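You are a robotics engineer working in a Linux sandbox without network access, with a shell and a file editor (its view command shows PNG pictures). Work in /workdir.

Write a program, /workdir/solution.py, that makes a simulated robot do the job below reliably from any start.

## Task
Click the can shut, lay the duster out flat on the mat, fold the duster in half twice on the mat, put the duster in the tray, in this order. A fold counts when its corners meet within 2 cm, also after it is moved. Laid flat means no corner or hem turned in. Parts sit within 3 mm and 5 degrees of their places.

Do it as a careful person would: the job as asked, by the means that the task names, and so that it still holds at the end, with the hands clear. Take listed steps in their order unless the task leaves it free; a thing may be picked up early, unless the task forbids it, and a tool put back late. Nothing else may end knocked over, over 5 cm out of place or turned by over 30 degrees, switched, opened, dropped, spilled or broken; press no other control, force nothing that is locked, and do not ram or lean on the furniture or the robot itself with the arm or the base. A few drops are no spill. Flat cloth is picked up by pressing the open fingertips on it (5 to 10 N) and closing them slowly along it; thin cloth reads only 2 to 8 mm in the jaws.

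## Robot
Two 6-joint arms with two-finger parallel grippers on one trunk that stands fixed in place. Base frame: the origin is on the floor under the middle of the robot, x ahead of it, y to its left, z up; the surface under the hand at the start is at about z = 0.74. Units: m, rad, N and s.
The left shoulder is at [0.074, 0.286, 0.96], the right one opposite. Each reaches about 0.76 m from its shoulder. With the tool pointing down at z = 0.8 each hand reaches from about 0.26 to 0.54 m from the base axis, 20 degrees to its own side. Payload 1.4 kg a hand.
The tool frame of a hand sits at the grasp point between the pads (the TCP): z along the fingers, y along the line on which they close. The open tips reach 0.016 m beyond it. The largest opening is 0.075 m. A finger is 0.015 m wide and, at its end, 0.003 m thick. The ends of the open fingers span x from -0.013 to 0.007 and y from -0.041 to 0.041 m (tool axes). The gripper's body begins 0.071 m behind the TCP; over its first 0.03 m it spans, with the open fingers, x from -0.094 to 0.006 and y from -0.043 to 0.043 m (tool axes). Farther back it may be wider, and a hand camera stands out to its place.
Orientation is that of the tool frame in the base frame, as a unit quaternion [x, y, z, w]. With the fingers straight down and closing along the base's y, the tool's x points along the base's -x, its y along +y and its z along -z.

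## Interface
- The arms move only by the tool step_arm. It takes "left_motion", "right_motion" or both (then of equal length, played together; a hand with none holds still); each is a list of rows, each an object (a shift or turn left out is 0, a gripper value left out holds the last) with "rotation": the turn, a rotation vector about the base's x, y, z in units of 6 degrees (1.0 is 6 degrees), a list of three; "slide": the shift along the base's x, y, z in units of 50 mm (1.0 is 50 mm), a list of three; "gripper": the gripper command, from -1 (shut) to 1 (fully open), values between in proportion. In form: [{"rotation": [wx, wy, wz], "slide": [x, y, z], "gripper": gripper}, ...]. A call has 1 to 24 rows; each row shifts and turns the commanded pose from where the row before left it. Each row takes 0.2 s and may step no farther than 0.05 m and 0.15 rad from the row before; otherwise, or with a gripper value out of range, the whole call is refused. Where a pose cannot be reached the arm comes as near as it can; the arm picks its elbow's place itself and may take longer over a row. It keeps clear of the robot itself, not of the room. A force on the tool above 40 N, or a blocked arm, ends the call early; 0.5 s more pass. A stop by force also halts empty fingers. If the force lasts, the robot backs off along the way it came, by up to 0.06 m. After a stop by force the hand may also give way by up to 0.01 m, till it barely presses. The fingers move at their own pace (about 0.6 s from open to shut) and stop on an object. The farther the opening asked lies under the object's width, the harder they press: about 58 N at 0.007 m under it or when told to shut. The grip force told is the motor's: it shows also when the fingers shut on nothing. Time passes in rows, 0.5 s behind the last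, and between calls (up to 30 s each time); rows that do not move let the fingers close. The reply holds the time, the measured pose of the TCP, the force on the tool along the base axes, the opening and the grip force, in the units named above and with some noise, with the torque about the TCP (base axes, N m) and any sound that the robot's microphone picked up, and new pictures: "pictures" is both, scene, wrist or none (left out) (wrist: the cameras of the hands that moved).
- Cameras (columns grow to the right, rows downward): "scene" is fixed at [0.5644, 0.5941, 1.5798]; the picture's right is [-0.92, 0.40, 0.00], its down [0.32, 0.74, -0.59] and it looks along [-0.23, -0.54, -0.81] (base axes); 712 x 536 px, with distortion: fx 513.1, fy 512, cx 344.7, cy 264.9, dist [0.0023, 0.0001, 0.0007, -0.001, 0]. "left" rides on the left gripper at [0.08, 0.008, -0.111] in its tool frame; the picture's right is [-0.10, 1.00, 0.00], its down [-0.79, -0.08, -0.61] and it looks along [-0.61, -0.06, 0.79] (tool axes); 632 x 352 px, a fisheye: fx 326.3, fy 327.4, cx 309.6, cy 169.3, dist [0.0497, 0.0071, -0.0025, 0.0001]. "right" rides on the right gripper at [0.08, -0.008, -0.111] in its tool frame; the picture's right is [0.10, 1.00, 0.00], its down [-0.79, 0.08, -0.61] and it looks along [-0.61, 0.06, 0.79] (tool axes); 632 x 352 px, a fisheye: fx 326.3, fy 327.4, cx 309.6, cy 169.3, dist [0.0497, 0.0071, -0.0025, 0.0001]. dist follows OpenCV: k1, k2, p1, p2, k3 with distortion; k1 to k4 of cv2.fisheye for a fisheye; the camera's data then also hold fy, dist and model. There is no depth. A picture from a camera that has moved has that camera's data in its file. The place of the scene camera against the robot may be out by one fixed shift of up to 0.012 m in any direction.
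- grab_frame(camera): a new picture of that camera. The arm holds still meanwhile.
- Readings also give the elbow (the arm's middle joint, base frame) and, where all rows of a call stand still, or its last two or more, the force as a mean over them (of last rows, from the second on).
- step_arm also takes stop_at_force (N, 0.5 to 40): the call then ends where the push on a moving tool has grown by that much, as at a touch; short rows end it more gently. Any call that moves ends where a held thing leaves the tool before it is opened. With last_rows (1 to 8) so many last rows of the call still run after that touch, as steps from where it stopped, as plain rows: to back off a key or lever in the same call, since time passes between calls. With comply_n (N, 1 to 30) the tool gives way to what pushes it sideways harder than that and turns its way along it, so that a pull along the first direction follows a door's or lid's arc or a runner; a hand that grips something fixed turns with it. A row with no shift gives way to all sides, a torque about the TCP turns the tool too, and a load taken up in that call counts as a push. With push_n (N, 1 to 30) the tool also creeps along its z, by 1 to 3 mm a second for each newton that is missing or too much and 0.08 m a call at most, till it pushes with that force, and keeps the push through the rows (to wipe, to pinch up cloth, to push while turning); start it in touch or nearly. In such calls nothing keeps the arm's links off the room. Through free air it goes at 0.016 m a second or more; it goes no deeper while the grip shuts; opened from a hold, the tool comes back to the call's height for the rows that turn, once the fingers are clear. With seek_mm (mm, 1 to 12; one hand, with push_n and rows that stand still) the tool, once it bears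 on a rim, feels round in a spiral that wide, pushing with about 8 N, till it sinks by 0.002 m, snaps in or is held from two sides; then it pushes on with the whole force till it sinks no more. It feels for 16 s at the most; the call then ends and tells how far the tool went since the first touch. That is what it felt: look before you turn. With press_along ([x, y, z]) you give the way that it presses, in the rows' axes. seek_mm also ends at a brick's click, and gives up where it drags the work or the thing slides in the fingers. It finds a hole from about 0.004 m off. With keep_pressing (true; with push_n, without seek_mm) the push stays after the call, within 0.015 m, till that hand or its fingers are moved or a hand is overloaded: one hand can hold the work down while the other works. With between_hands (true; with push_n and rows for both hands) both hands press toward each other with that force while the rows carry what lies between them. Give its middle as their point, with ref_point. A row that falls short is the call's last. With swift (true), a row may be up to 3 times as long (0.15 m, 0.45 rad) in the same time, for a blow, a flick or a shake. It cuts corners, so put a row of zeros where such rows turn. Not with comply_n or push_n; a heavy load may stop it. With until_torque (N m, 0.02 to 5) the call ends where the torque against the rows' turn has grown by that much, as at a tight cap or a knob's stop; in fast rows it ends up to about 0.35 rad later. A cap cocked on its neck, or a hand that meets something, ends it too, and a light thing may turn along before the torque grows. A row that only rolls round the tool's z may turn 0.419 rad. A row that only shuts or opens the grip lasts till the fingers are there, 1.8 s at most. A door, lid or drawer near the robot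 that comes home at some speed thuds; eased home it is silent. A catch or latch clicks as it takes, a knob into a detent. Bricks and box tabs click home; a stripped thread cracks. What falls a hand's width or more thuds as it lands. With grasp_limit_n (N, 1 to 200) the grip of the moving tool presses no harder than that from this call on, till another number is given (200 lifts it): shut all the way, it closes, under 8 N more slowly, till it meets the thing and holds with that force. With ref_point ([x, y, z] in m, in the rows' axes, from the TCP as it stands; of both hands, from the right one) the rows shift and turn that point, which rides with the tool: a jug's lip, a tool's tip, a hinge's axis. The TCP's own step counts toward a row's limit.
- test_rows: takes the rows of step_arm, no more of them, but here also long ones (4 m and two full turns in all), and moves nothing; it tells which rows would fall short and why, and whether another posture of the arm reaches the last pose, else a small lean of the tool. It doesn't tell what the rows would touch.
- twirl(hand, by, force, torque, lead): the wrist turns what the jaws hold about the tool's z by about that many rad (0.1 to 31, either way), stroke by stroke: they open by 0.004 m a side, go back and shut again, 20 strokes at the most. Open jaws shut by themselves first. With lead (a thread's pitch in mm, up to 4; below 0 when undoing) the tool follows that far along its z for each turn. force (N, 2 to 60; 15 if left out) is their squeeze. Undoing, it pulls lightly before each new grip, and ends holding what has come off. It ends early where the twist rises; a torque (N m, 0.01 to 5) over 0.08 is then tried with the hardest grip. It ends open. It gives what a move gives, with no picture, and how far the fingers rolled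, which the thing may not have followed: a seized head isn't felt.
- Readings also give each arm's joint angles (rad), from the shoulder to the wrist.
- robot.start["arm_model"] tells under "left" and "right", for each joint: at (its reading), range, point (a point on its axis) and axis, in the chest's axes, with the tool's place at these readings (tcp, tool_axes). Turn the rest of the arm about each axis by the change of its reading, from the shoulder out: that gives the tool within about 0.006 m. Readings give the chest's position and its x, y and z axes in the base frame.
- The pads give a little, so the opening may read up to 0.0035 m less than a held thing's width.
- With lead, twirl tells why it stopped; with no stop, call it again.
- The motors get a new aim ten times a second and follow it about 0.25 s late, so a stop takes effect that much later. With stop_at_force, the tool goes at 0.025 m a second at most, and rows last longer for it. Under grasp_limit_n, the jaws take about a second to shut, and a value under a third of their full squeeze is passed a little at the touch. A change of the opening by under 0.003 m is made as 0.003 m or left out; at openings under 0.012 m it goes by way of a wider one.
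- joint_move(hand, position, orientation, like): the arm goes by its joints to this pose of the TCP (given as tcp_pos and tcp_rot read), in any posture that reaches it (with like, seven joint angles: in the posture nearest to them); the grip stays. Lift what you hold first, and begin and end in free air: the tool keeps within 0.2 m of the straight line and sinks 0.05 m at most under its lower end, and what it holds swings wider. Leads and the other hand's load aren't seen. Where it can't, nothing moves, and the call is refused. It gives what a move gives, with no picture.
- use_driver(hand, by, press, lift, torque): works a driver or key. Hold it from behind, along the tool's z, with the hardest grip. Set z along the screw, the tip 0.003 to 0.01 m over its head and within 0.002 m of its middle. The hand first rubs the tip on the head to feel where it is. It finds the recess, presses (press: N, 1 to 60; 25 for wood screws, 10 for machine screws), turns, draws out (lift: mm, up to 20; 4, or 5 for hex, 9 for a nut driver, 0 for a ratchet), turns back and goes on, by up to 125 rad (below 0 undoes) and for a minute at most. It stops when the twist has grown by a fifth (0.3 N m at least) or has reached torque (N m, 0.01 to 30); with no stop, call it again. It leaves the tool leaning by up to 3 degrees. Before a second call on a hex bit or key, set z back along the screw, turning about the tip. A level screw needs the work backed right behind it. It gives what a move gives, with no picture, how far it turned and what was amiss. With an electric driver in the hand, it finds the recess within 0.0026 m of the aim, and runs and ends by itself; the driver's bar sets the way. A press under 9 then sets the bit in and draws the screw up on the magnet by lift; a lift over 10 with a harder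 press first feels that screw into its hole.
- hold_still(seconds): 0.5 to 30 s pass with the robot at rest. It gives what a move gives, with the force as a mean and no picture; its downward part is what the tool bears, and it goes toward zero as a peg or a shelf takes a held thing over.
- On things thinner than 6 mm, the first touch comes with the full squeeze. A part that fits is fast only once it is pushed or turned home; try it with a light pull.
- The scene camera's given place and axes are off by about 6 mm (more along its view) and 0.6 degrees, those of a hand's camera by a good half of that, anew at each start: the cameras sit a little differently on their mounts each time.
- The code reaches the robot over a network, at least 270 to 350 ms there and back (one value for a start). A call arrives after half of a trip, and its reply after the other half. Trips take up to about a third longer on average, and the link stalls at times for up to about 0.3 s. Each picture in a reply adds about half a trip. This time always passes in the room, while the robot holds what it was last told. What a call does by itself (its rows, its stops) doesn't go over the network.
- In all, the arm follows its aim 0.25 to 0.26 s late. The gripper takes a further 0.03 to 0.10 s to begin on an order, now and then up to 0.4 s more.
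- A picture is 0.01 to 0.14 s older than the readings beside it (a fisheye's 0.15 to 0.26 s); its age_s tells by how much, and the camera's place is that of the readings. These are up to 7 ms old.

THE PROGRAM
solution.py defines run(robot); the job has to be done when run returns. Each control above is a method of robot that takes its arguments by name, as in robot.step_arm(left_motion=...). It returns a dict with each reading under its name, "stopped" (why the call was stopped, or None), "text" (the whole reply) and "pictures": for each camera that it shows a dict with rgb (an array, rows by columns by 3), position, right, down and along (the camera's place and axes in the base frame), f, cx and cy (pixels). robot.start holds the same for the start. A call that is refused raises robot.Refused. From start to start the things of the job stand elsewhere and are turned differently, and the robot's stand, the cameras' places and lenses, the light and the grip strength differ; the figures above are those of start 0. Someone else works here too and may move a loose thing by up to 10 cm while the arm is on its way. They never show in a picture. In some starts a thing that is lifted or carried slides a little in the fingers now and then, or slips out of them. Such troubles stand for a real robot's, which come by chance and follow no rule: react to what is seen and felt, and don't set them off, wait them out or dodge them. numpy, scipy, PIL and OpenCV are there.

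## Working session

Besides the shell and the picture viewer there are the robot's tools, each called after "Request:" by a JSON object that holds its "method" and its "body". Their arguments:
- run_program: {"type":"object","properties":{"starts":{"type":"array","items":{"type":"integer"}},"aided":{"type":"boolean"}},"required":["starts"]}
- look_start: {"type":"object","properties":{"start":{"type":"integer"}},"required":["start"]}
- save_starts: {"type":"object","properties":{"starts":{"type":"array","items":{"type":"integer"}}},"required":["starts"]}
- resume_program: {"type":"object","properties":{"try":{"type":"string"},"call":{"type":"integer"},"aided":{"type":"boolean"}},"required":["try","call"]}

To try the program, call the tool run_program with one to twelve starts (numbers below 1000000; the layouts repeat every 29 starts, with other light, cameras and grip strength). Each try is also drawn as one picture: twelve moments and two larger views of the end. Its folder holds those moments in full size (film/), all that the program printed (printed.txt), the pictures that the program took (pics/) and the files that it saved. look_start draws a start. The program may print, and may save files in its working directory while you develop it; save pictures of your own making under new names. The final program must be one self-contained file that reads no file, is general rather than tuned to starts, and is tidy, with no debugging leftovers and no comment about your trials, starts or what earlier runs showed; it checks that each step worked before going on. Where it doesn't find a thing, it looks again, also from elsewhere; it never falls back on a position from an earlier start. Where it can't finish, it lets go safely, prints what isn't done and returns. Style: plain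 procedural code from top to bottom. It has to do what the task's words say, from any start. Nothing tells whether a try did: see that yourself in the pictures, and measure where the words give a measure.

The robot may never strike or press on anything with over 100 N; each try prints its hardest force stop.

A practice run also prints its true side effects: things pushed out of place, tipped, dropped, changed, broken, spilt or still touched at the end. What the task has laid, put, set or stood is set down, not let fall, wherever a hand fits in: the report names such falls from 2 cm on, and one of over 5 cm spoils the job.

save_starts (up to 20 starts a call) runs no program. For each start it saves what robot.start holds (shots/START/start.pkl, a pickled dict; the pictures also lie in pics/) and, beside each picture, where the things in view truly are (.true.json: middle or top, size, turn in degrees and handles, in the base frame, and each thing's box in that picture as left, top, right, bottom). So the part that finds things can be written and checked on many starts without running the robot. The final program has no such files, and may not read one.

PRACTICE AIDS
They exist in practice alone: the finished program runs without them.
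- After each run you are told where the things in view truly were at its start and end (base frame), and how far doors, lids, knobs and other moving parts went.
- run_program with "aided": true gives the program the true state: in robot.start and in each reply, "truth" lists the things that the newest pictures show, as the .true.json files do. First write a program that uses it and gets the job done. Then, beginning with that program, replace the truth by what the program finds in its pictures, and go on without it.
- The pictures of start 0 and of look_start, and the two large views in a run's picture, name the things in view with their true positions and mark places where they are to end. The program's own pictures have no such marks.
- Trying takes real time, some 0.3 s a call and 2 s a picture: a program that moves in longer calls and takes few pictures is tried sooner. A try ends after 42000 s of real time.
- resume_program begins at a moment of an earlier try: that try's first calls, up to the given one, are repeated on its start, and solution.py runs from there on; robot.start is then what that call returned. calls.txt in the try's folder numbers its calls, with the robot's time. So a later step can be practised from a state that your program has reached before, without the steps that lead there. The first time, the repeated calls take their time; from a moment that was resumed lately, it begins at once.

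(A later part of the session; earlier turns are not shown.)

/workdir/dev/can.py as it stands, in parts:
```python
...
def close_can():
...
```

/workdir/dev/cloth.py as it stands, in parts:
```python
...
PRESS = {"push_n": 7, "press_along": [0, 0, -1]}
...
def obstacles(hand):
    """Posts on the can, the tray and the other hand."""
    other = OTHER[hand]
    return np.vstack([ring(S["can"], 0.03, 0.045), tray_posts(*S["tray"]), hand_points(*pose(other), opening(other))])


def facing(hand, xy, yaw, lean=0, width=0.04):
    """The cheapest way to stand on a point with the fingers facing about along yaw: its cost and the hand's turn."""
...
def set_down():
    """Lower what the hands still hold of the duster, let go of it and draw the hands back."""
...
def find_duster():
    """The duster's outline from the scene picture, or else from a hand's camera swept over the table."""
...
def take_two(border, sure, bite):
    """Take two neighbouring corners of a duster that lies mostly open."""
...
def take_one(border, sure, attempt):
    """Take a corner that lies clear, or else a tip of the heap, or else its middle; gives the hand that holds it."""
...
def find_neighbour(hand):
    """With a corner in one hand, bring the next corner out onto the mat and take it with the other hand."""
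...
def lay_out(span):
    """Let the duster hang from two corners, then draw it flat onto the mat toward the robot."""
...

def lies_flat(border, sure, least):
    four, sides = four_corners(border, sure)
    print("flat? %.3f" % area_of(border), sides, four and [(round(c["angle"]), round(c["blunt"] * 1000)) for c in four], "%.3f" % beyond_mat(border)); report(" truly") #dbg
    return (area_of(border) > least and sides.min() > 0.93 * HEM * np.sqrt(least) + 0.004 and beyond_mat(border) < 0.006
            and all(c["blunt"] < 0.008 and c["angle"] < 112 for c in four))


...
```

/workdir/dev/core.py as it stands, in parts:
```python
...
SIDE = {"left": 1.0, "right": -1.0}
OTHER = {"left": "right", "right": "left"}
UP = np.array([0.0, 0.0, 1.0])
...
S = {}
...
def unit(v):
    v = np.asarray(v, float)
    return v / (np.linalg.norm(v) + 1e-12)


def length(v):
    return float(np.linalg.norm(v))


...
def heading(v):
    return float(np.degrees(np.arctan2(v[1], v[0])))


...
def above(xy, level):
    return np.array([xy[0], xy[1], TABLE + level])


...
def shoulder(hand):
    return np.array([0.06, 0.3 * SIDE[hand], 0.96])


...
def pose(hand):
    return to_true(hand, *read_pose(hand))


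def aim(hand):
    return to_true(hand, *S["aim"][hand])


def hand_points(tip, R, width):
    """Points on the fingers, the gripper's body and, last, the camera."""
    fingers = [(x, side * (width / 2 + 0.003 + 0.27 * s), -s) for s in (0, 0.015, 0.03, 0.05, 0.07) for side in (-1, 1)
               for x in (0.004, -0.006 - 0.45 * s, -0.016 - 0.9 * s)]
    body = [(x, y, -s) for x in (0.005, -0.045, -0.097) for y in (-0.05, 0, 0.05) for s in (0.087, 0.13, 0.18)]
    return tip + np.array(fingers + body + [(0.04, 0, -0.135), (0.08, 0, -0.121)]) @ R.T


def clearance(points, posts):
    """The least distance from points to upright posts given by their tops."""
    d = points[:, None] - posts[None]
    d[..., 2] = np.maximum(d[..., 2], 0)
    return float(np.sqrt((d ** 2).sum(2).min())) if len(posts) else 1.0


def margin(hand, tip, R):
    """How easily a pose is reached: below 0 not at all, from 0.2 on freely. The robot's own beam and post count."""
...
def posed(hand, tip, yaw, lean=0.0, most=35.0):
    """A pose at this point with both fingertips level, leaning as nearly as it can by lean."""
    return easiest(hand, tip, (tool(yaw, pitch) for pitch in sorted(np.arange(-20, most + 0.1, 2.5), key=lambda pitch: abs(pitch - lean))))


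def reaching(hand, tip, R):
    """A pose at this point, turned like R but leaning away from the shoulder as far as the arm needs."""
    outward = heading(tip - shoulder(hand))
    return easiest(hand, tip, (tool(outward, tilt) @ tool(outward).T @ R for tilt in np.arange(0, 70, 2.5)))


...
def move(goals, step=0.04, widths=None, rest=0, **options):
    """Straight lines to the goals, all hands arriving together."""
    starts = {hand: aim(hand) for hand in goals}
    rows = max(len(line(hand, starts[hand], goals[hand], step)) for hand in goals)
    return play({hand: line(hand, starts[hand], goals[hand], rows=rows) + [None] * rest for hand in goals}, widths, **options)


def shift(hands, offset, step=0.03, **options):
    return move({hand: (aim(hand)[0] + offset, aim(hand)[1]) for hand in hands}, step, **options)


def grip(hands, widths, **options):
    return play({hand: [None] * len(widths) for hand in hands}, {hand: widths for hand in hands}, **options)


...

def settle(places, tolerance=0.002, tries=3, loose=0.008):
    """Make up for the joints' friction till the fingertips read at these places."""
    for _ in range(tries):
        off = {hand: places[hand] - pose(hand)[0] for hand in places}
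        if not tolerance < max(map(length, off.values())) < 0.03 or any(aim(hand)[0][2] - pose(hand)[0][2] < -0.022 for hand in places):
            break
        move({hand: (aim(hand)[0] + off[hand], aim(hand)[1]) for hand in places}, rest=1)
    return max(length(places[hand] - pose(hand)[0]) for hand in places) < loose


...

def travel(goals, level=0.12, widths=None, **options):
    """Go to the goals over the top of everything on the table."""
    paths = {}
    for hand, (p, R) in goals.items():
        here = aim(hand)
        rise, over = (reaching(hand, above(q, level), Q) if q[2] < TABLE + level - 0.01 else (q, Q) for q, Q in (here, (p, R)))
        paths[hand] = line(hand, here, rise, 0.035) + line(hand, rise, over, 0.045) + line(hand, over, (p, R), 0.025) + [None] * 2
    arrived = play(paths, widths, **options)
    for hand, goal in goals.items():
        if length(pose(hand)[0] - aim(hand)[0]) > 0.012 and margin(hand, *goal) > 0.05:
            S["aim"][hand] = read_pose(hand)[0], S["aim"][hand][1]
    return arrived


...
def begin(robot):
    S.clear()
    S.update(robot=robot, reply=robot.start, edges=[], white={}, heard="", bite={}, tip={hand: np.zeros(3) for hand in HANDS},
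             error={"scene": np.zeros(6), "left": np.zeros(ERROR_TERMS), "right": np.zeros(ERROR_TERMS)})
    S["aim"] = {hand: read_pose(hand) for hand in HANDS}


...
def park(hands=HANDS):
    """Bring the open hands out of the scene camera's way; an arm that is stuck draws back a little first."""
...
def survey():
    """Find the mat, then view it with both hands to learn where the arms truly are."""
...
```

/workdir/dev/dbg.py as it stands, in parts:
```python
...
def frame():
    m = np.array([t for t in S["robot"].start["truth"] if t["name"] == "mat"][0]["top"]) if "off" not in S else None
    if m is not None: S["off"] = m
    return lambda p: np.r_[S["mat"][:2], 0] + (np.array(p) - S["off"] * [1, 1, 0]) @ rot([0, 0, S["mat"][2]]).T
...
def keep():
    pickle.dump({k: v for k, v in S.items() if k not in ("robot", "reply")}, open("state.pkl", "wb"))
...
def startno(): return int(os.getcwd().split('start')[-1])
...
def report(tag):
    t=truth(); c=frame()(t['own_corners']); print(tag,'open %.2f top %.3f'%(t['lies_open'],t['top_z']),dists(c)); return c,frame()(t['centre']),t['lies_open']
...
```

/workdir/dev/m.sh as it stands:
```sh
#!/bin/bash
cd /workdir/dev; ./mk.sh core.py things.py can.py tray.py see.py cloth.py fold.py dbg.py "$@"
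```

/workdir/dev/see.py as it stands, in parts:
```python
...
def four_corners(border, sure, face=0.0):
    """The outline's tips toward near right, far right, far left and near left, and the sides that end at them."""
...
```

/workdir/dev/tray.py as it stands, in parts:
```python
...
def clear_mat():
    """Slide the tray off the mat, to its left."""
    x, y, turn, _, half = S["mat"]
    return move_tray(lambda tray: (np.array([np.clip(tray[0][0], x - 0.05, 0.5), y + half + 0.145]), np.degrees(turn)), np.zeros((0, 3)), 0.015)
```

```bash
cd /workdir/runs; for s in 0 3 5 8 13 17; do echo "--- $s"; sed -n '/== tray/,$p' 068_start$s/printed.txt | head -24 | cut -c1-130; done
```

```text
--- 0
== tray t=94
flat? 0.242 [0.221 0.    0.219 0.101] [(67, 11), (67, 11), (105, 3), (88, 3)] 0.115
 truly open 0.24 top 0.808 [10, 15, 9, 11, 11, 20]
 crept 2 0.0011
hang open 0.17 top 1.194 [27, 24, 15, 13, 5, 38]
 tail (array([0.332, 0.194]), 94, (0.08, 0.04), 0.309)
hang open 0.15 top 1.199 [26, 23, 14, 12, 5, 37]
 tail (array([0.282, 0.162]), 89, (0.025, 0.04), 0.284)
hang open 0.17 top 1.186 [27, 24, 14, 13, 4, 38]
 tail (array([0.372, 0.21 ]), 86, (0.16, 0.08), 0.334)
 pinch left yaw -106 lean -0 z 0.9 o 2.2
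hang2 open 0.21 top 1.043 [29, 27, 14, 21, 7, 30]
 next [(array([0.318, 0.089]), (0.16, 0.2), 0.264)]
wedge open 0.48 top 0.812 [27, 25, 16, 23, 8, 32]
 pinch left yaw -5 lean -0 z 0.0 o 2.2
hang3 open 0.20 top 1.106 [24, 25, 28, 24, 35, 36]
flat? 0.830 [0.266 0.24  0.292 0.271] [(86, 0), (104, 0), (90, 2), (53, 0)] -0.014
 truly open 0.86 top 0.765 [27, 22, 28, 28, 34, 39]
 pinch right yaw 44 lean -0 z -0.2 o 1.9
 pinch left yaw -57 lean -0 z 0.0 o 2.2
hang3 open 0.14 top 1.105 [26, 24, 28, 22, 35, 35]
flat? 0.853 [0.262 0.274 0.293 0.271] [(90, 3), (92, 3), (90, 3), (21, 0)] -0.022
 truly open 0.89 top 0.764 [27, 28, 30, 27, 41, 39]
 pinch right yaw 39 lean -0 z -0.2 o 1.9
--- 3
== tray t=92
flat? 0.219 [0.139 0.207 0.    0.119] [(81, 0), (102, 4), (102, 4), (106, 0)] 0.128
 truly open 0.25 top 0.807 [9, 16, 8, 11, 10, 20]
 crept 0 0.0012
hang open 0.17 top 1.195 [26, 24, 14, 13, 2, 38]
 tail (array([0.452, 0.139]), 89, (0.12, 0.12), 0.323)
 pinch left yaw -114 lean -0 z -0.6 o 1.5
hang2 open 0.24 top 1.038 [29, 27, 21, 28, 8, 34]
 next []
wedge open 0.48 top 0.821 [22, 25, 17, 24, 7, 35]
flat? 0.478 [0. 0. 0. 0.] None 0.019
 truly open 0.51 top 0.793 [25, 26, 17, 24, 7, 34]
 pinch left yaw -74 lean -0 z -0.8 o 2.0
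hang open 0.17 top 1.170 [14, 13, 23, 23, 3, 36]
 tail (array([ 0.456, -0.086]), 66, (0.2, 0.16), 0.351)
hang open 0.16 top 1.186 [12, 14, 23, 24, 3, 35]
 tail (array([ 0.337, -0.066]), 75, (0.06, 0.08), 0.316)
 pinch right yaw -263 lean -0 z 0.9 o 2.9
hang2 open 0.23 top 1.045 [20, 16, 27, 26, 4, 30]
 next [(array([ 0.362, -0.023]), (0.2, 0.16), 0.248)]
wedge open 0.47 top 0.806 [23, 18, 25, 25, 5, 33]
 pinch right yaw 1 lean -0 z 0.6 o 1.9
hang3 open 0.18 top 1.103 [26, 26, 23, 24, 34, 35]
flat? 0.818 [0.259 0.292 0.256 0.241] [(47, 0), (89, 4), (124, 0), (92, 2)] -0.033
--- 5
== tray t=135
flat? 0.234 [0.109 0.203 0.079 0.158] [(72, 1), (102, 6), (65, 10), (67, 10)] 0.120
 truly open 0.22 top 0.816 [9, 15, 6, 12, 11, 18]
 crept 1 0.0011
hang open 0.16 top 1.197 [26, 24, 14, 13, 3, 38]
 tail None
flat? 0.355 [0.213 0.162 0.186 0.135] [(63, 10), (130, 0), (115, 2), (100, 4)] -0.009
 truly open 0.36 top 0.805 [14, 12, 19, 17, 5, 30]
 crept 2 0.0011
hang open 0.13 top 1.195 [16, 20, 11, 23, 30, 11]
 tail (array([0.337, 0.281]), 101, (0.06, 0.04), 0.298)
hang open 0.11 top 1.188 [15, 17, 8, 22, 30, 10]
 tail (array([0.343, 0.237]), 125, (0.06, 0.08), 0.259)
hang open 0.09 top 1.190 [15, 15, 9, 22, 30, 8]
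 tail (array([0.35 , 0.255]), 107, (0.025, 0.12), 0.276)
hang open 0.19 top 0.807 [5, 10, 6, 8, 8, 7]
 tail None
flat? 0.225 [0.158 0.156 0.139 0.073] [(110, 3), (100, 2), (128, 0), (84, 10)] -0.013
 truly open 0.19 top 0.807 [5, 10, 6, 8, 8, 7]
 crept 2 0.0019
hang open 0.18 top 1.181 [21, 24, 13, 16, 4, 35]
 tail (array([0.459, 0.267]), 65, (0.025, 0.08), 0.299)
hang open 0.15 top 1.182 [21, 24, 14, 15, 5, 35]
 tail (array([0.446, 0.256]), 52, (0.04, 0.16), 0.289)
--- 8
== tray t=92
flat? 0.301 [0.229 0.13  0.159 0.103] [(54, 0), (96, 7), (102, 3), (100, 3)] 0.181
 truly open 0.24 top 0.810 [8, 16, 8, 11, 9, 19]
 crept 2 0.0015
hang open 0.18 top 1.211 [26, 21, 16, 13, 5, 36]
 tail (array([0.369, 0.295]), 87, (0.08, 0.06), 0.32)
 pinch left yaw -106 lean -0 z -1.5 o 2.2
hang2 open 0.23 top 1.045 [29, 26, 16, 26, 10, 32]
 next [(array([0.309, 0.166]), (0.2, 0.2), 0.259)]
wedge open 0.52 top 0.834 [27, 24, 15, 24, 10, 31]
 pinch left yaw 0 lean -0 z -0.3 o 2.0
hang3 open 0.20 top 1.133 [25, 22, 26, 25, 33, 35]
flat? 0.839 [0.273 0.262 0.282 0.279] [(78, 5), (99, 1), (93, 2), (79, 5)] -0.024
 truly open 0.86 top 0.777 [28, 26, 29, 28, 39, 39]
 pinch right yaw 50 lean -0 z -1.8 o 2.4
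 pinch left yaw -33 lean -2 z -0.0 o 2.2
hang3 open 0.15 top 1.117 [26, 23, 29, 25, 37, 35]
flat? 0.913 [0.279 0.278 0.289 0.28 ] [(87, 3), (85, 3), (94, 2), (97, 2)] -0.019
 truly open 0.96 top 0.761 [29, 28, 30, 29, 41, 41]
 pinch right yaw 49 lean -0 z -1.0 o 1.5
 pinch left yaw -40 lean -5 z 0.4 o 1.8
hang3 open 0.16 top 1.130 [25, 24, 29, 24, 37, 35]
flat? 0.896 [0.269 0.28  0.291 0.283] [(88, 2), (88, 2), (93, 2), (83, 2)] -0.026
 truly open 0.94 top 0.761 [27, 29, 30, 29, 41, 40]
--- 13
== tray t=99
flat? 0.273 [0.096 0.147 0.216 0.16 ] [(87, 5), (102, 8), (65, 11), (106, 4)] 0.216
 truly open 0.24 top 0.818 [9, 15, 9, 12, 10, 21]
 crept 2 0.0014
hang open 0.17 top 1.189 [26, 23, 16, 11, 5, 37]
 tail (array([0.342, 0.231]), 85, (0.2, 0.06), 0.343)
 pinch left yaw -101 lean -0 z -0.6 o 1.8
hang2 open 0.21 top 1.056 [29, 27, 13, 22, 9, 31]
 next [(array([0.324, 0.097]), (0.16, 0.16), 0.261)]
wedge open 0.50 top 0.810 [26, 24, 11, 20, 9, 31]
 pinch left yaw -9 lean -0 z -1.0 o 2.2
hang3 open 0.20 top 1.104 [24, 24, 27, 24, 34, 35]
flat? 0.809 [0.26  0.255 0.297 0.251] [(81, 2), (91, 1), (106, 2), (64, 2)] -0.012
 truly open 0.84 top 0.765 [27, 24, 28, 23, 37, 35]
 pinch right yaw 45 lean -0 z 0.8 o 2.2
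 pinch left yaw -20 lean -5 z -0.2 o 1.8
hang3 open 0.11 top 1.115 [25, 24, 29, 23, 37, 36]
flat? 0.910 [0.266 0.289 0.293 0.28 ] [(69, 4), (92, 2), (91, 2), (96, 1)] -0.028
 truly open 0.95 top 0.757 [27, 29, 30, 29, 41, 40]
 pinch right yaw 28 lean -2 z 0.4 o 1.8
 pinch left yaw -43 lean -0 z -0.3 o 2.2
hang3 open 0.16 top 1.108 [25, 23, 29, 22, 36, 35]
flat? 0.858 [0.261 0.262 0.32  0.284] [(70, 3), (62, 8), (88, 4), (71, 0)] -0.016
 truly open 0.88 top 0.766 [26, 25, 30, 29, 39, 39]
--- 17
== tray t=84
flat? 0.219 [0.101 0.164 0.152 0.144] [(92, 2), (107, 6), (81, 5), (84, 12)] 0.207
 truly open 0.24 top 0.802 [9, 18, 8, 12, 11, 20]
 crept 2 0.0012
hang open 0.16 top 1.191 [26, 22, 18, 12, 8, 37]
 tail (array([0.357, 0.257]), 94, (0.08, 0.04), 0.324)
hang open 0.15 top 1.190 [26, 22, 17, 11, 7, 37]
 tail (array([0.309, 0.197]), 109, (0.06, 0.08), 0.268)
 pinch left yaw -90 lean -0 z 0.5 o 1.6
hang2 open 0.21 top 1.027 [28, 27, 9, 25, 21, 35]
 next [(array([0.319, 0.057]), (0.2, 0.25), 0.251)]
wedge open 0.72 top 0.818 [26, 25, 11, 27, 22, 35]
 pinch left yaw 22 lean -0 z 0.6 o 1.8
hang3 open 0.19 top 1.115 [23, 23, 26, 24, 33, 34]
flat? 0.870 [0.257 0.263 0.294 0.269] [(94, 4), (85, 5), (105, 3), (92, 2)] -0.023
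 truly open 0.89 top 0.766 [26, 25, 28, 28, 38, 39]
 pinch right yaw 40 lean -0 z 0.7 o 1.9
 pinch left yaw -44 lean -0 z -1.0 o 2.0
hang3 open 0.17 top 1.111 [25, 24, 28, 22, 35, 36]
flat? 0.920 [0.279 0.273 0.292 0.278] [(92, 1), (107, 5), (102, 4), (71, 2)] -0.022
 truly open 0.94 top 0.755 [29, 26, 29, 28, 39, 40]
 pinch right yaw 40 lean -0 z 0.7 o 2.1
 pinch left yaw -51 lean -0 z 0.1 o 2.0
hang3 open 0.18 top 1.119 [24, 23, 27, 25, 35, 34]
```

```bash
cd /workdir/runs; sed -n 376,392p 068_start17/log.txt | cut -c1-200; grep -c . 068_start17/log.txt; grep -h "reach\|short\|refus" 068_*/log.txt | cut -c1-230 | awk '{print $2}' | sort | uniq -c; grep -h STOP 068_*/log.txt | cut -c1-200
```

```text
909 travel<hover r [298 -12 162] d[-1  5  2] y50 p20 r-0.3 f[-2 -3 -1] o75.0  
912 travel<hover r [216 -30 112] d[-3 -2  6] y38 p20 r-0.2 f[2 3 0] o40.0  
914 travel<hover r [270  12  62] d[-6 -5 -6] y37 p22 r-0.2 f[-1  0  0] o40.0  
916 lower<take_tip r [274  19  30] d[-7 -7 -6] y37 p22 r-0.2 f[-1  1  1] o40.0  
918 settle<lower r [270  16  25] d[ -9 -11  -9] y37 p22 r0.3 f[2 3 6] o40.0  
918 settle<lower r [270  16  25] d[0 0 0] y37 p22 r0.4 f[2 3 8] o40.0   right hand out of reach, approached as far as the arm can: row 1 (row 1: the arm would meet the robot's body; short by 0.006 m a
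920 lower<take_tip r [267  18  24] d[  2  -2 -15] y38 p21 r1.5 f[ 2  2 15] o40.0  
921 settle<lower r [266  19  23] d[0 0 0] y38 p21 r2.3 f[ 4  2 20] o40.0   right hand out of reach, approached as far as the arm can: row 1 (row 1: the arm would meet the robot's body; short by 0.013 
922 settle<lower r [262  18  18] d[  5  -6 -14] y37 p20 r4.7 f[ 6  5 30] o40.0  
924 settle<lower r [273  18   2] d[0 0 0] y37 p23 r3.8 f[-1 -2  1] o40.0 STOP stopped in row 2 (right hand): the force on the tool passed its limit at 110 N (the readings are from after th  stops so f
926 travel<hover r [208 -21 115] d[ 1 -2  3] y35 p19 r0.9 f[1 2 0] o40.0   stops so far: 1, the hardest at 110 N
929 travel<hover r [262   9  60] d[ 0 -1 -3] y34 p19 r0.4 f[-1 -1  1] o40.0   stops so far: 1, the hardest at 110 N
931 lower<take_tip r [265  14  31] d[ 1 -3 -7] y34 p20 r0.6 f[-1  0  1] o40.0   stops so far: 1, the hardest at 110 N
932 settle<lower r [266  14  26] d[  0  -5 -10] y34 p20 r1.2 f[1 0 3] o40.0   stops so far: 1, the hardest at 110 N
933 settle<lower r [266  14  26] d[0 0 0] y34 p20 r1.2 f[-1  1  4] o40.0   right hand out of reach, approached as far as the arm can: row 1 (row 1: the arm would meet the robot's body; short by 0.005 
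934 lower<take_tip r [266  14  26] d[0 0 0] y34 p20 r1.2 f[-1  1  3] o40.0   right hand out of reach, approached as far as the arm can: row 1 (row 1: the arm would meet the robot's body; short by 0.00
938 travel<hover r [ 388 -151  108] d[ 3  7 10] y-268 p19 r-1.3 f[-3 -2  0] o40.0   stops so far: 1, the hardest at 110 N
545
      1 lower<take_tip
      1 pinch<take_corner
      3 settle<lower
     95 trail<find_neighbour
      3 travel<search_tray
53 seat_lid<close_can r [ 317 -156   30] d[0 0 0] y29 p1 r0.3 f[0 0 4] o57.7 STOP stopped in row 8 (right hand): it sank and bears again, or is held from two sides; the commanded pose is now t  the ri
58 seat_lid<close_can r [ 352 -146   36] d[0 0 0] y27 p6 r0.3 f[0 0 0] o58.0 STOP stopped in row 8 (right hand): it sank and bears again, or is held from two sides; the commanded pose is now t  the ri
55 seat_lid<close_can r [ 313 -275   33] d[0 0 0] y5 p0 r1.5 f[-1  0  2] o57.4 STOP stopped in row 8 (right hand): it sank and bears again, or is held from two sides; the commanded pose is now t snap 
924 settle<lower r [273  18   2] d[0 0 0] y37 p23 r3.8 f[-1 -2  1] o40.0 STOP stopped in row 2 (right hand): the force on the tool passed its limit at 110 N (the readings are from after th  stops so f
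51 seat_lid<close_can r [ 358 -189   32] d[0 0 0] y21 p0 r0.2 f[1 0 4] o57.5 STOP stopped in row 8 (right hand): it sank and bears again, or is held from two sides; the commanded pose is now t  the ri
251 shut<pinch r [400 -49   2] d[0 0 0] y-263 p0 r-1.8 f[ 0 -1  4] o6.6 STOP stopped in row 5 (right hand): the held thing left the tool; the commanded pose is now the measured one 
332 shut<pinch r [ 303 -123    0] d[0 0 0] y20 p1 r0.5 f[1 2 3] o18.4 STOP stopped in row 3 (right hand): the held thing left the tool; the commanded pose is now the measured one 
307 trail<find_neighbour r [392 123 413] d[0 0 0] y68 p61 r0.1 f[-1  0  0] o0.0 STOP stopped in row 9 (right hand): the held thing left the tool; the commanded pose is now the measured one 
624 shut<pinch l [307 330   1] d[0 0 0] y-29 p-0 r-0.5 f[0 0 3] o11.9 STOP stopped in row 4 (left hand): the held thing left the tool; the commanded pose is now the measured one 
734 shut<pinch l [318  92   1] d[0 0 0] y33 p-0 r-0.1 f[1 0 4] o11.9 STOP stopped in row 4 (left hand): the held thing left the tool; the commanded pose is now the measured one 
50 seat_lid<close_can r [239 -94  31] d[0 0 0] y49 p1 r0.3 f[1 0 4] o57.2 STOP stopped in row 8 (right hand): it sank and bears again, or is held from two sides; the commanded pose is now t  the right
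252 shut<pinch r [261  30   0] d[0 0 0] y49 p-0 r0.1 f[0 0 3] o11.0 STOP stopped in row 4 (right hand): the held thing left the tool; the commanded pose is now the measured one 
443 shut<pinch r [259  30   0] d[0 0 0] y39 p1 r0.3 f[0 0 2] o7.3 STOP stopped in row 5 (right hand): the held thing left the tool; the commanded pose is now the measured one 
686 shut<pinch l [244 283   0] d[0 0 0] y-42 p-0 r0.7 f[ 0 -1  4] o24.2 STOP stopped in row 2 (left hand): the held thing left the tool; the commanded pose is now the measured one 
```

View /workdir/runs/068_start8/film.png

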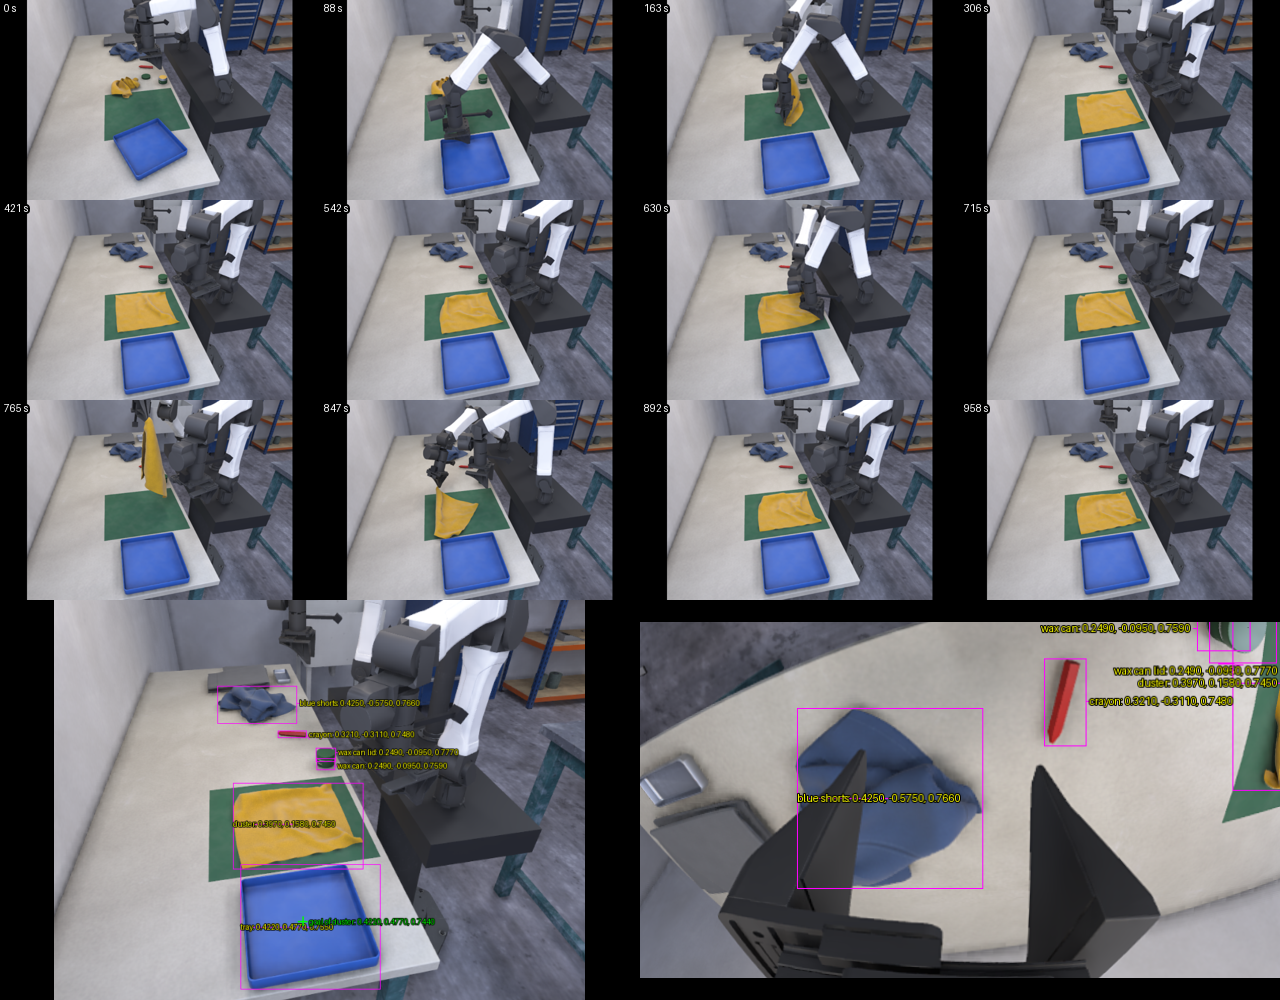

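```bash
cd /workdir/runs; grep -h "out of reach" 068_*/log.txt | grep trail | sed 's/d\[0 0 0\]//; s/f\[.*o[0-9.]* //; s/hand out of reach, approached as far as the arm can//' | cut -c1-170 | awk 'NR%6==0'; grep -h "search_tray" 068_*/log.txt | cut -c1-200; sed -n '/take_tip/,/lay_out/p' 068_start8/log.txt | head -48 | cut -c1-135 | tail -36
```

```text
698 trail<find_neighbour r [387 159 410]  y-260 p70 r0.1   right : row 6 (row 6: the arm can't take that pose from this posture; short by 0.027 m and 0.0 rad)
936 trail<find_neighbour r [286  97 236]  y-31 p8 r5.9   right : row 4 (row 4: joint 4 at its end (1 is at the shoulder); short by 0.014 m and 0.122 rad)
435 trail<find_neighbour r [526 -67 222]  y-236 p6 r-12.6   right : row 3 (row 3: joint 4 at its end (1 is at the shoulder); short by 0.021 m and 0.122 rad)
121 trail<find_neighbour r [425 164 424]  y70 p66 r-0.4   right : row 7 (row 7: the arm is stretched; short by 0.009 m and 0.0 rad)
656 trail<find_neighbour r [420 216 413]  y70 p72 r-0.1   right : row 3 (row 3: the arm is stretched; short by 0.016 m and 0.0 rad)
832 trail<find_neighbour r [398  98 418]  y-260 p70 r-1.0   right : row 1 (row 1: the arm can't take that pose from this posture; short by 0.008 m and 0.0 rad)
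972 trail<find_neighbour r [415 166 425]  y71 p66 r-1.2 far: 1, the hardest at 110 N
1181 trail<find_neighbour r [431 205 422]  y70 p73 r0.1 far: 1, the hardest at 110 N
1248 trail<find_neighbour r [418 217 391]  y70 p68 r0.7 far: 1, the hardest at 110 N
572 trail<find_neighbour l [364 189 305]  y-84 p27 r-2.5   left : row 5 (row 5: joint 4 at its end (1 is at the shoulder); short by 0.016 m and 0.035 rad)
1145 trail<find_neighbour l [422 -26 423]  y-99 p65 r4.1   left : row 9 (row 9: joint 4 at its end (1 is at the shoulder); short by 0.028 m and 0.087 rad)
266 trail<find_neighbour r [393 142 417]  y-260 p70 r-0.7   right : row 1 (row 1: the arm can't take that pose from this posture; short by 0.022 m and 0.0 rad)
367 trail<find_neighbour r [412 222 412]  y70 p69 r0.2   right : row 1 (row 1: the arm is stretched; short by 0.012 m and 0.0 rad)
432 trail<find_neighbour r [403 202 420]  y70 p66 r-0.5   right : row 1 (row 1: the arm is stretched; short by 0.012 m and 0.0 rad)
743 trail<find_neighbour r [378 241 421]  y70 p68 r-0.2   right : row 5 (row 5: the arm is stretched; short by 0.028 m and 0.035 rad)
117 travel<search_tray l [479 505 359] d[0 0 0] y2 p34 r1.4 f[-3 -1 -3] o75.1   left hand out of reach, approached as far as the arm can: row 9 (row 9: joint 4 at its end (1 is at the shoulder); short
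119 travel<search_tray l [431 450 355] d[5 4 5] y-1 p33 r-0.9 f[2 0 2] o75.1  
121 travel<search_tray l [489 502 350] d[0 0 0] y-0 p34 r-0.8 f[-3 -2 -2] o75.1   left hand out of reach, approached as far as the arm can: row 4 (row 4: joint 4 at its end (1 is at the shoulder); sho
128 travel<search_tray l [487 504 361] d[ 5  2 -1] y-0 p35 r0.1 f[-3 -2 -3] o75.1  
130 travel<search_tray l [429 453 364] d[ 3  3 -4] y-1 p35 r-0.7 f[1 0 2] o75.1  
132 travel<search_tray l [488 500 364] d[0 0 0] y-0 p36 r0.4 f[-3 -2 -3] o75.1   left hand out of reach, approached as far as the arm can: row 3 (row 3: joint 4 at its end (1 is at the shoulder); shor
113 shut<take_tip r [ 382 -142    4] d[-5 -2 -8] y43 p21 r-0.2 f[0 0 2] o0.2  
114 take_tip<take_one r [ 382 -142    4] d[-5 -2 -8] y43 p21 r-0.1 f[1 0 1] o40.3  
116 take_tip<take_one r [ 380 -143    1] d[-1  1 -5] y43 p20 r0.1 f[-3 -2  2] o40.3  
117 shut<take_tip r [ 380 -142    1] d[-1  1 -5] y43 p20 r0.0 f[-2 -1  1] o0.2  
119 take_tip<take_one r [ 369 -133    2] d[10 -9 -6] y44 p20 r2.6 f[-4  1  6] o40.0  
120 take_tip<take_one r [ 388 -143    2] d[10 -1 -4] y43 p19 r1.6 f[-3 -1  1] o40.3  
122 shut<take_tip r [ 394 -144    2] d[ 4  0 -5] y43 p20 r0.7 f[-3 -1  0] o1.5  
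124 trail<find_neighbour r [ 402 -140  192] d[-4 -5  8] y43 p20 r0.6 f[ 0  0 -1] o1.3  
128 trail<find_neighbour r [395  61 422] d[-1  7 -2] y69 p57 r-1.3 f[-3 -2 -4] o1.3  
130 trail<find_neighbour r [389 218 432] d[0 0 0] y71 p67 r-0.5 f[ 0 -1 -1] o1.3   right hand out of reach, approached as far as the ar
132 trail<find_neighbour r [389 272 378] d[ 2  8 12] y70 p67 r0.7 f[ 0 -1  1] o1.3  
133 trail<find_neighbour r [376 188 302] d[-2 -6 18] y69 p51 r1.2 f[3 4 2] o1.3  
137 trail<find_neighbour r [337 -22 124] d[ 0 -3  6] y69 p19 r1.1 f[2 2 0] o1.3  
141 travel<hover l [374 325 167] d[ 6 -1  3] y-80 p0 r-0.9 f[-4  0 -1] o74.6  
144 travel<find_neighbour l [420 258  44] d[-3  1 -4] y-106 p1 r0.5 f[0 1 0] o39.6  
146 lower<pinch l [417 248  33] d[-6  2 -5] y-107 p1 r0.6 f[0 1 1] o39.6  
147 settle<lower l [411 250  26] d[-5  3 -4] y-107 p1 r0.4 f[2 0 1] o39.6  
148 lower<pinch l [411 250  10] d[-5  2 -4] y-107 p1 r0.6 f[0 0 1] o39.6  
150 pinch<find_neighbour l [412 250  -1] d[-6  3 -8] y-107 p1 r0.6 f[-1  0  6] o39.6  
163 shut<pinch l [411 253  -2] d[-5  0 -8] y-107 p-1 r0.4 f[-1  0  9] o2.2  
164 pinch<find_neighbour l [406 253   5] d[ 0 -1 15] y-107 p-0 r-0.7 f[ 1  0 -2] o2.2  
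168 sweep<find_neighbour l [302 285 200] d[ 3  0 14] y-62 p-1 r-1.0 f[-1  0 -2] o2.2 r [305  24 205] d[0 1 2] y60 p8 r-0.6 f[-3 -4 -2] 
170 sweep<find_neighbour l [249 301 280] d[-4  4  5] y-60 p10 r17.8 f[0 1 1] o2.2 r [252  11 262] d[-7 -5 10] y60 p12 r-0.2 f[3 4 1] o1
175 sweep<find_neighbour l [520 303  51] d[-5  3  4] y-51 p1 r0.5 f[-6  0  0] o2.2 r [510   2  60] d[5 3 0] y48 p20 r-5.8 f[-3 -2  0] o
177 find_neighbour<lay_flat l [520 302  52] d[-5  3  3] y-51 p0 r0.6 f[3 0 1] o40.0  
180 travel<hover l [274 183 154] d[-2 -2  6] y-31 p0 r-0.1 f[ 3 -2  1] o75.0  
184 travel<hover l [307 164  67] d[-3  2  3] y-1 p1 r-0.6 f[0 0 1] o40.0  
186 lower<pinch l [314 165  22] d[4 0 6] y-1 p0 r0.1 f[-3  1  0] o40.0  
187 settle<lower l [323 163  26] d[0 2 6] y-1 p1 r-0.4 f[-3  1  1] o40.0  
189 settle<lower l [323 164  26] d[-4  4  6] y-1 p1 r-0.4 f[ 1 -1  1] o40.0  
190 lower<pinch l [322 164  14] d[-3  3  1] y-1 p1 r-0.4 f[ 0 -1  2] o40.0  
192 settle<lower l [320 165   8] d[-4  3  1] y-1 p1 r-0.5 f[ 0 -1  1] o40.0  
193 pinch<take_corner l [320 165   0] d[-3  3 -8] y-1 p1 r-0.4 f[0 0 7] o40.0  
196 shut<pinch l [320 168   0] d[-4  1 -8] y-0 p1 r-0.2 f[-1  0  7] o2.0  
198 pinch<take_corner l [317 169  11] d[-1  0  9] y-1 p1 r-0.1 f[ 3 -1 -2] o2.0  
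201 sweep<lay_out l [447 192 159] d[-1  2  1] y-35 p1 r0.2 f[-5  1 -1] o2.0 r [446 -27 129] d[-1  6 21] y35 p10 r-0.5 f[-1  0 -2] o1.3 
```

```bash
cd /workdir/dev; python3 - <<'P'
s=open('core.py').read()
a=s.index('def settle('); b=s.index('def travel(')
s=s[:a]+'''def blocked(hand):
    """Whether something holds the hand up."""
    return aim(hand)[0][2] - pose(hand)[0][2] < -0.022 or S["reply"][hand + "_wrist_force"][2] > 16


def settle(places, tolerance=0.002, tries=3, loose=0.008):
    """Make up for the joints' friction till the fingertips read at these places."""
    for _ in range(tries):
        off = {hand: places[hand] - pose(hand)[0] for hand in places}
        if not tolerance < max(map(length, off.values())) < 0.035 or any(map(blocked, places)):
            break
        if not move({hand: (aim(hand)[0] + off[hand], aim(hand)[1]) for hand in places}, 0.012, rest=1):
            return False
    return max(length(places[hand] - pose(hand)[0]) for hand in places) < loose


def lower(hand, p, R, **options):
    """Come down the last few centimetres onto a point, straight from above."""
    return (margin(hand, p, R) > 0.05 and move({hand: (p + 0.02 * UP, R)}, 0.015, rest=1, **options)
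            and settle({hand: p + 0.018 * UP}, 0.003, 2, loose=0.015) and not blocked(hand)
            and shift([hand], -0.016 * UP, 0.006, rest=1) and settle({hand: p}))


'''+s[b:]
open('core.py','w').write(s)
import re
for f in ('can.py','cloth.py','fold.py'):
    s=open(f).read()
    s2=re.sub(r"lower\(\{hand: \((.*?), R\)\}",r"lower(hand, \1, R",s)
    open(f,'w').write(s2)
s=open('cloth.py').read()
a=s.index('def lies_flat(')
s=s[:a]+'''def touch(hand, xy, force):
    """Press the closed fingertips on a point of the duster."""
    outward = heading(xy - shoulder(hand)[:2])
    cost, R = facing(hand, xy, outward, width=0)
    p, R = reaching(hand, above(xy, 0.0), R)
    if margin(hand, p, R) < 0.05 or clearance(hand_points(p, R, 0), obstacles(hand)) < 0.008:
        return False
    travel({hand: (p + 0.05 * UP, R)}, 0.07, {hand: 0})
    return settle({hand: p + 0.04 * UP}, 0.005) and shift([hand], -0.02 * UP, 0.01) and grip([hand], [0] * 9, **dict(PRESS, push_n=force))


def smooth(border, sure):
    """With one hand holding the duster down, stroke each corner outward with the other."""
    four = four_corners(border, sure)[0]
    if four is None:
        return
    middle = np.mean([c["tip"] for c in four], axis=0)
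    for hand, corners in (("right", four[:2]), ("left", four[:1:-1])):
        other = OTHER[hand]
        if touch(other, middle + [0, 0.04 * SIDE[other]], 14):
            for corner in corners:
                way = unit(corner["tip"] - middle)
                if touch(hand, corner["tip"] - 0.06 * way, 4):
                    move({hand: reaching(hand, aim(hand)[0] + np.r_[0.085 * way, 0], aim(hand)[1])}, 0.008, **dict(PRESS, push_n=4))
                shift([hand], 0.06 * UP, 0.02)
                report("  stroked") #dbg
        shift([other], 0.06 * UP, 0.02)
        park([other])
    park()


'''+s[a:]
open('cloth.py','w').write(s)
P
grep -n "lower(" can.py cloth.py fold.py | grep -v lower_corner
cat > e32.py <<'P'
def mark(tag):
    print('== %s t=%.0f'%(tag,S['reply']['time'])); keep()
def snap(tag):
    h='left'; travel({h: posed(h, above(S['mat'][:2]+[0.03,0],0.27),0,22,60)},pictures='wrist'); park([h]); print(tag,'pic',S['reply']['time']); report(tag)
def run(robot):
    begin(robot); survey(); frame(); span=(0.262,0.28)[startno()%2]; print('span',span)
    ok=close_can(); mark('can %s'%ok)
    if not ok: return
    park(); clear_mat(); mark('tray')
    for attempt in range(2):
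        hand=take_one(*find_duster(),attempt)
        ok=hand and find_neighbour(hand)
        if ok: lay_out(span-0.01)
        set_down()
        if ok: break
    else: return
    for k in range(2):
        if k:
            if not take_two(*find_duster(),0.004): break
            lay_out(span); set_down()
        mark('laid'); snap('LAID'); smooth(*find_duster()); snap('SMOOTH'); mark('smooth')
P
./m.sh e32.py
```

```text
can.py:32:    if lower(hand, spot, R):
cloth.py:37:    if not lower(hand, above(xy, level), R, widths={hand: width}):
cloth.py:77:    if not lower(hand, above(tip - 0.014 * ahead, 0.004), R):
fold.py:81:    if not lower(hand, above(start, 0.008 + drop), R):
dups ['play']
```

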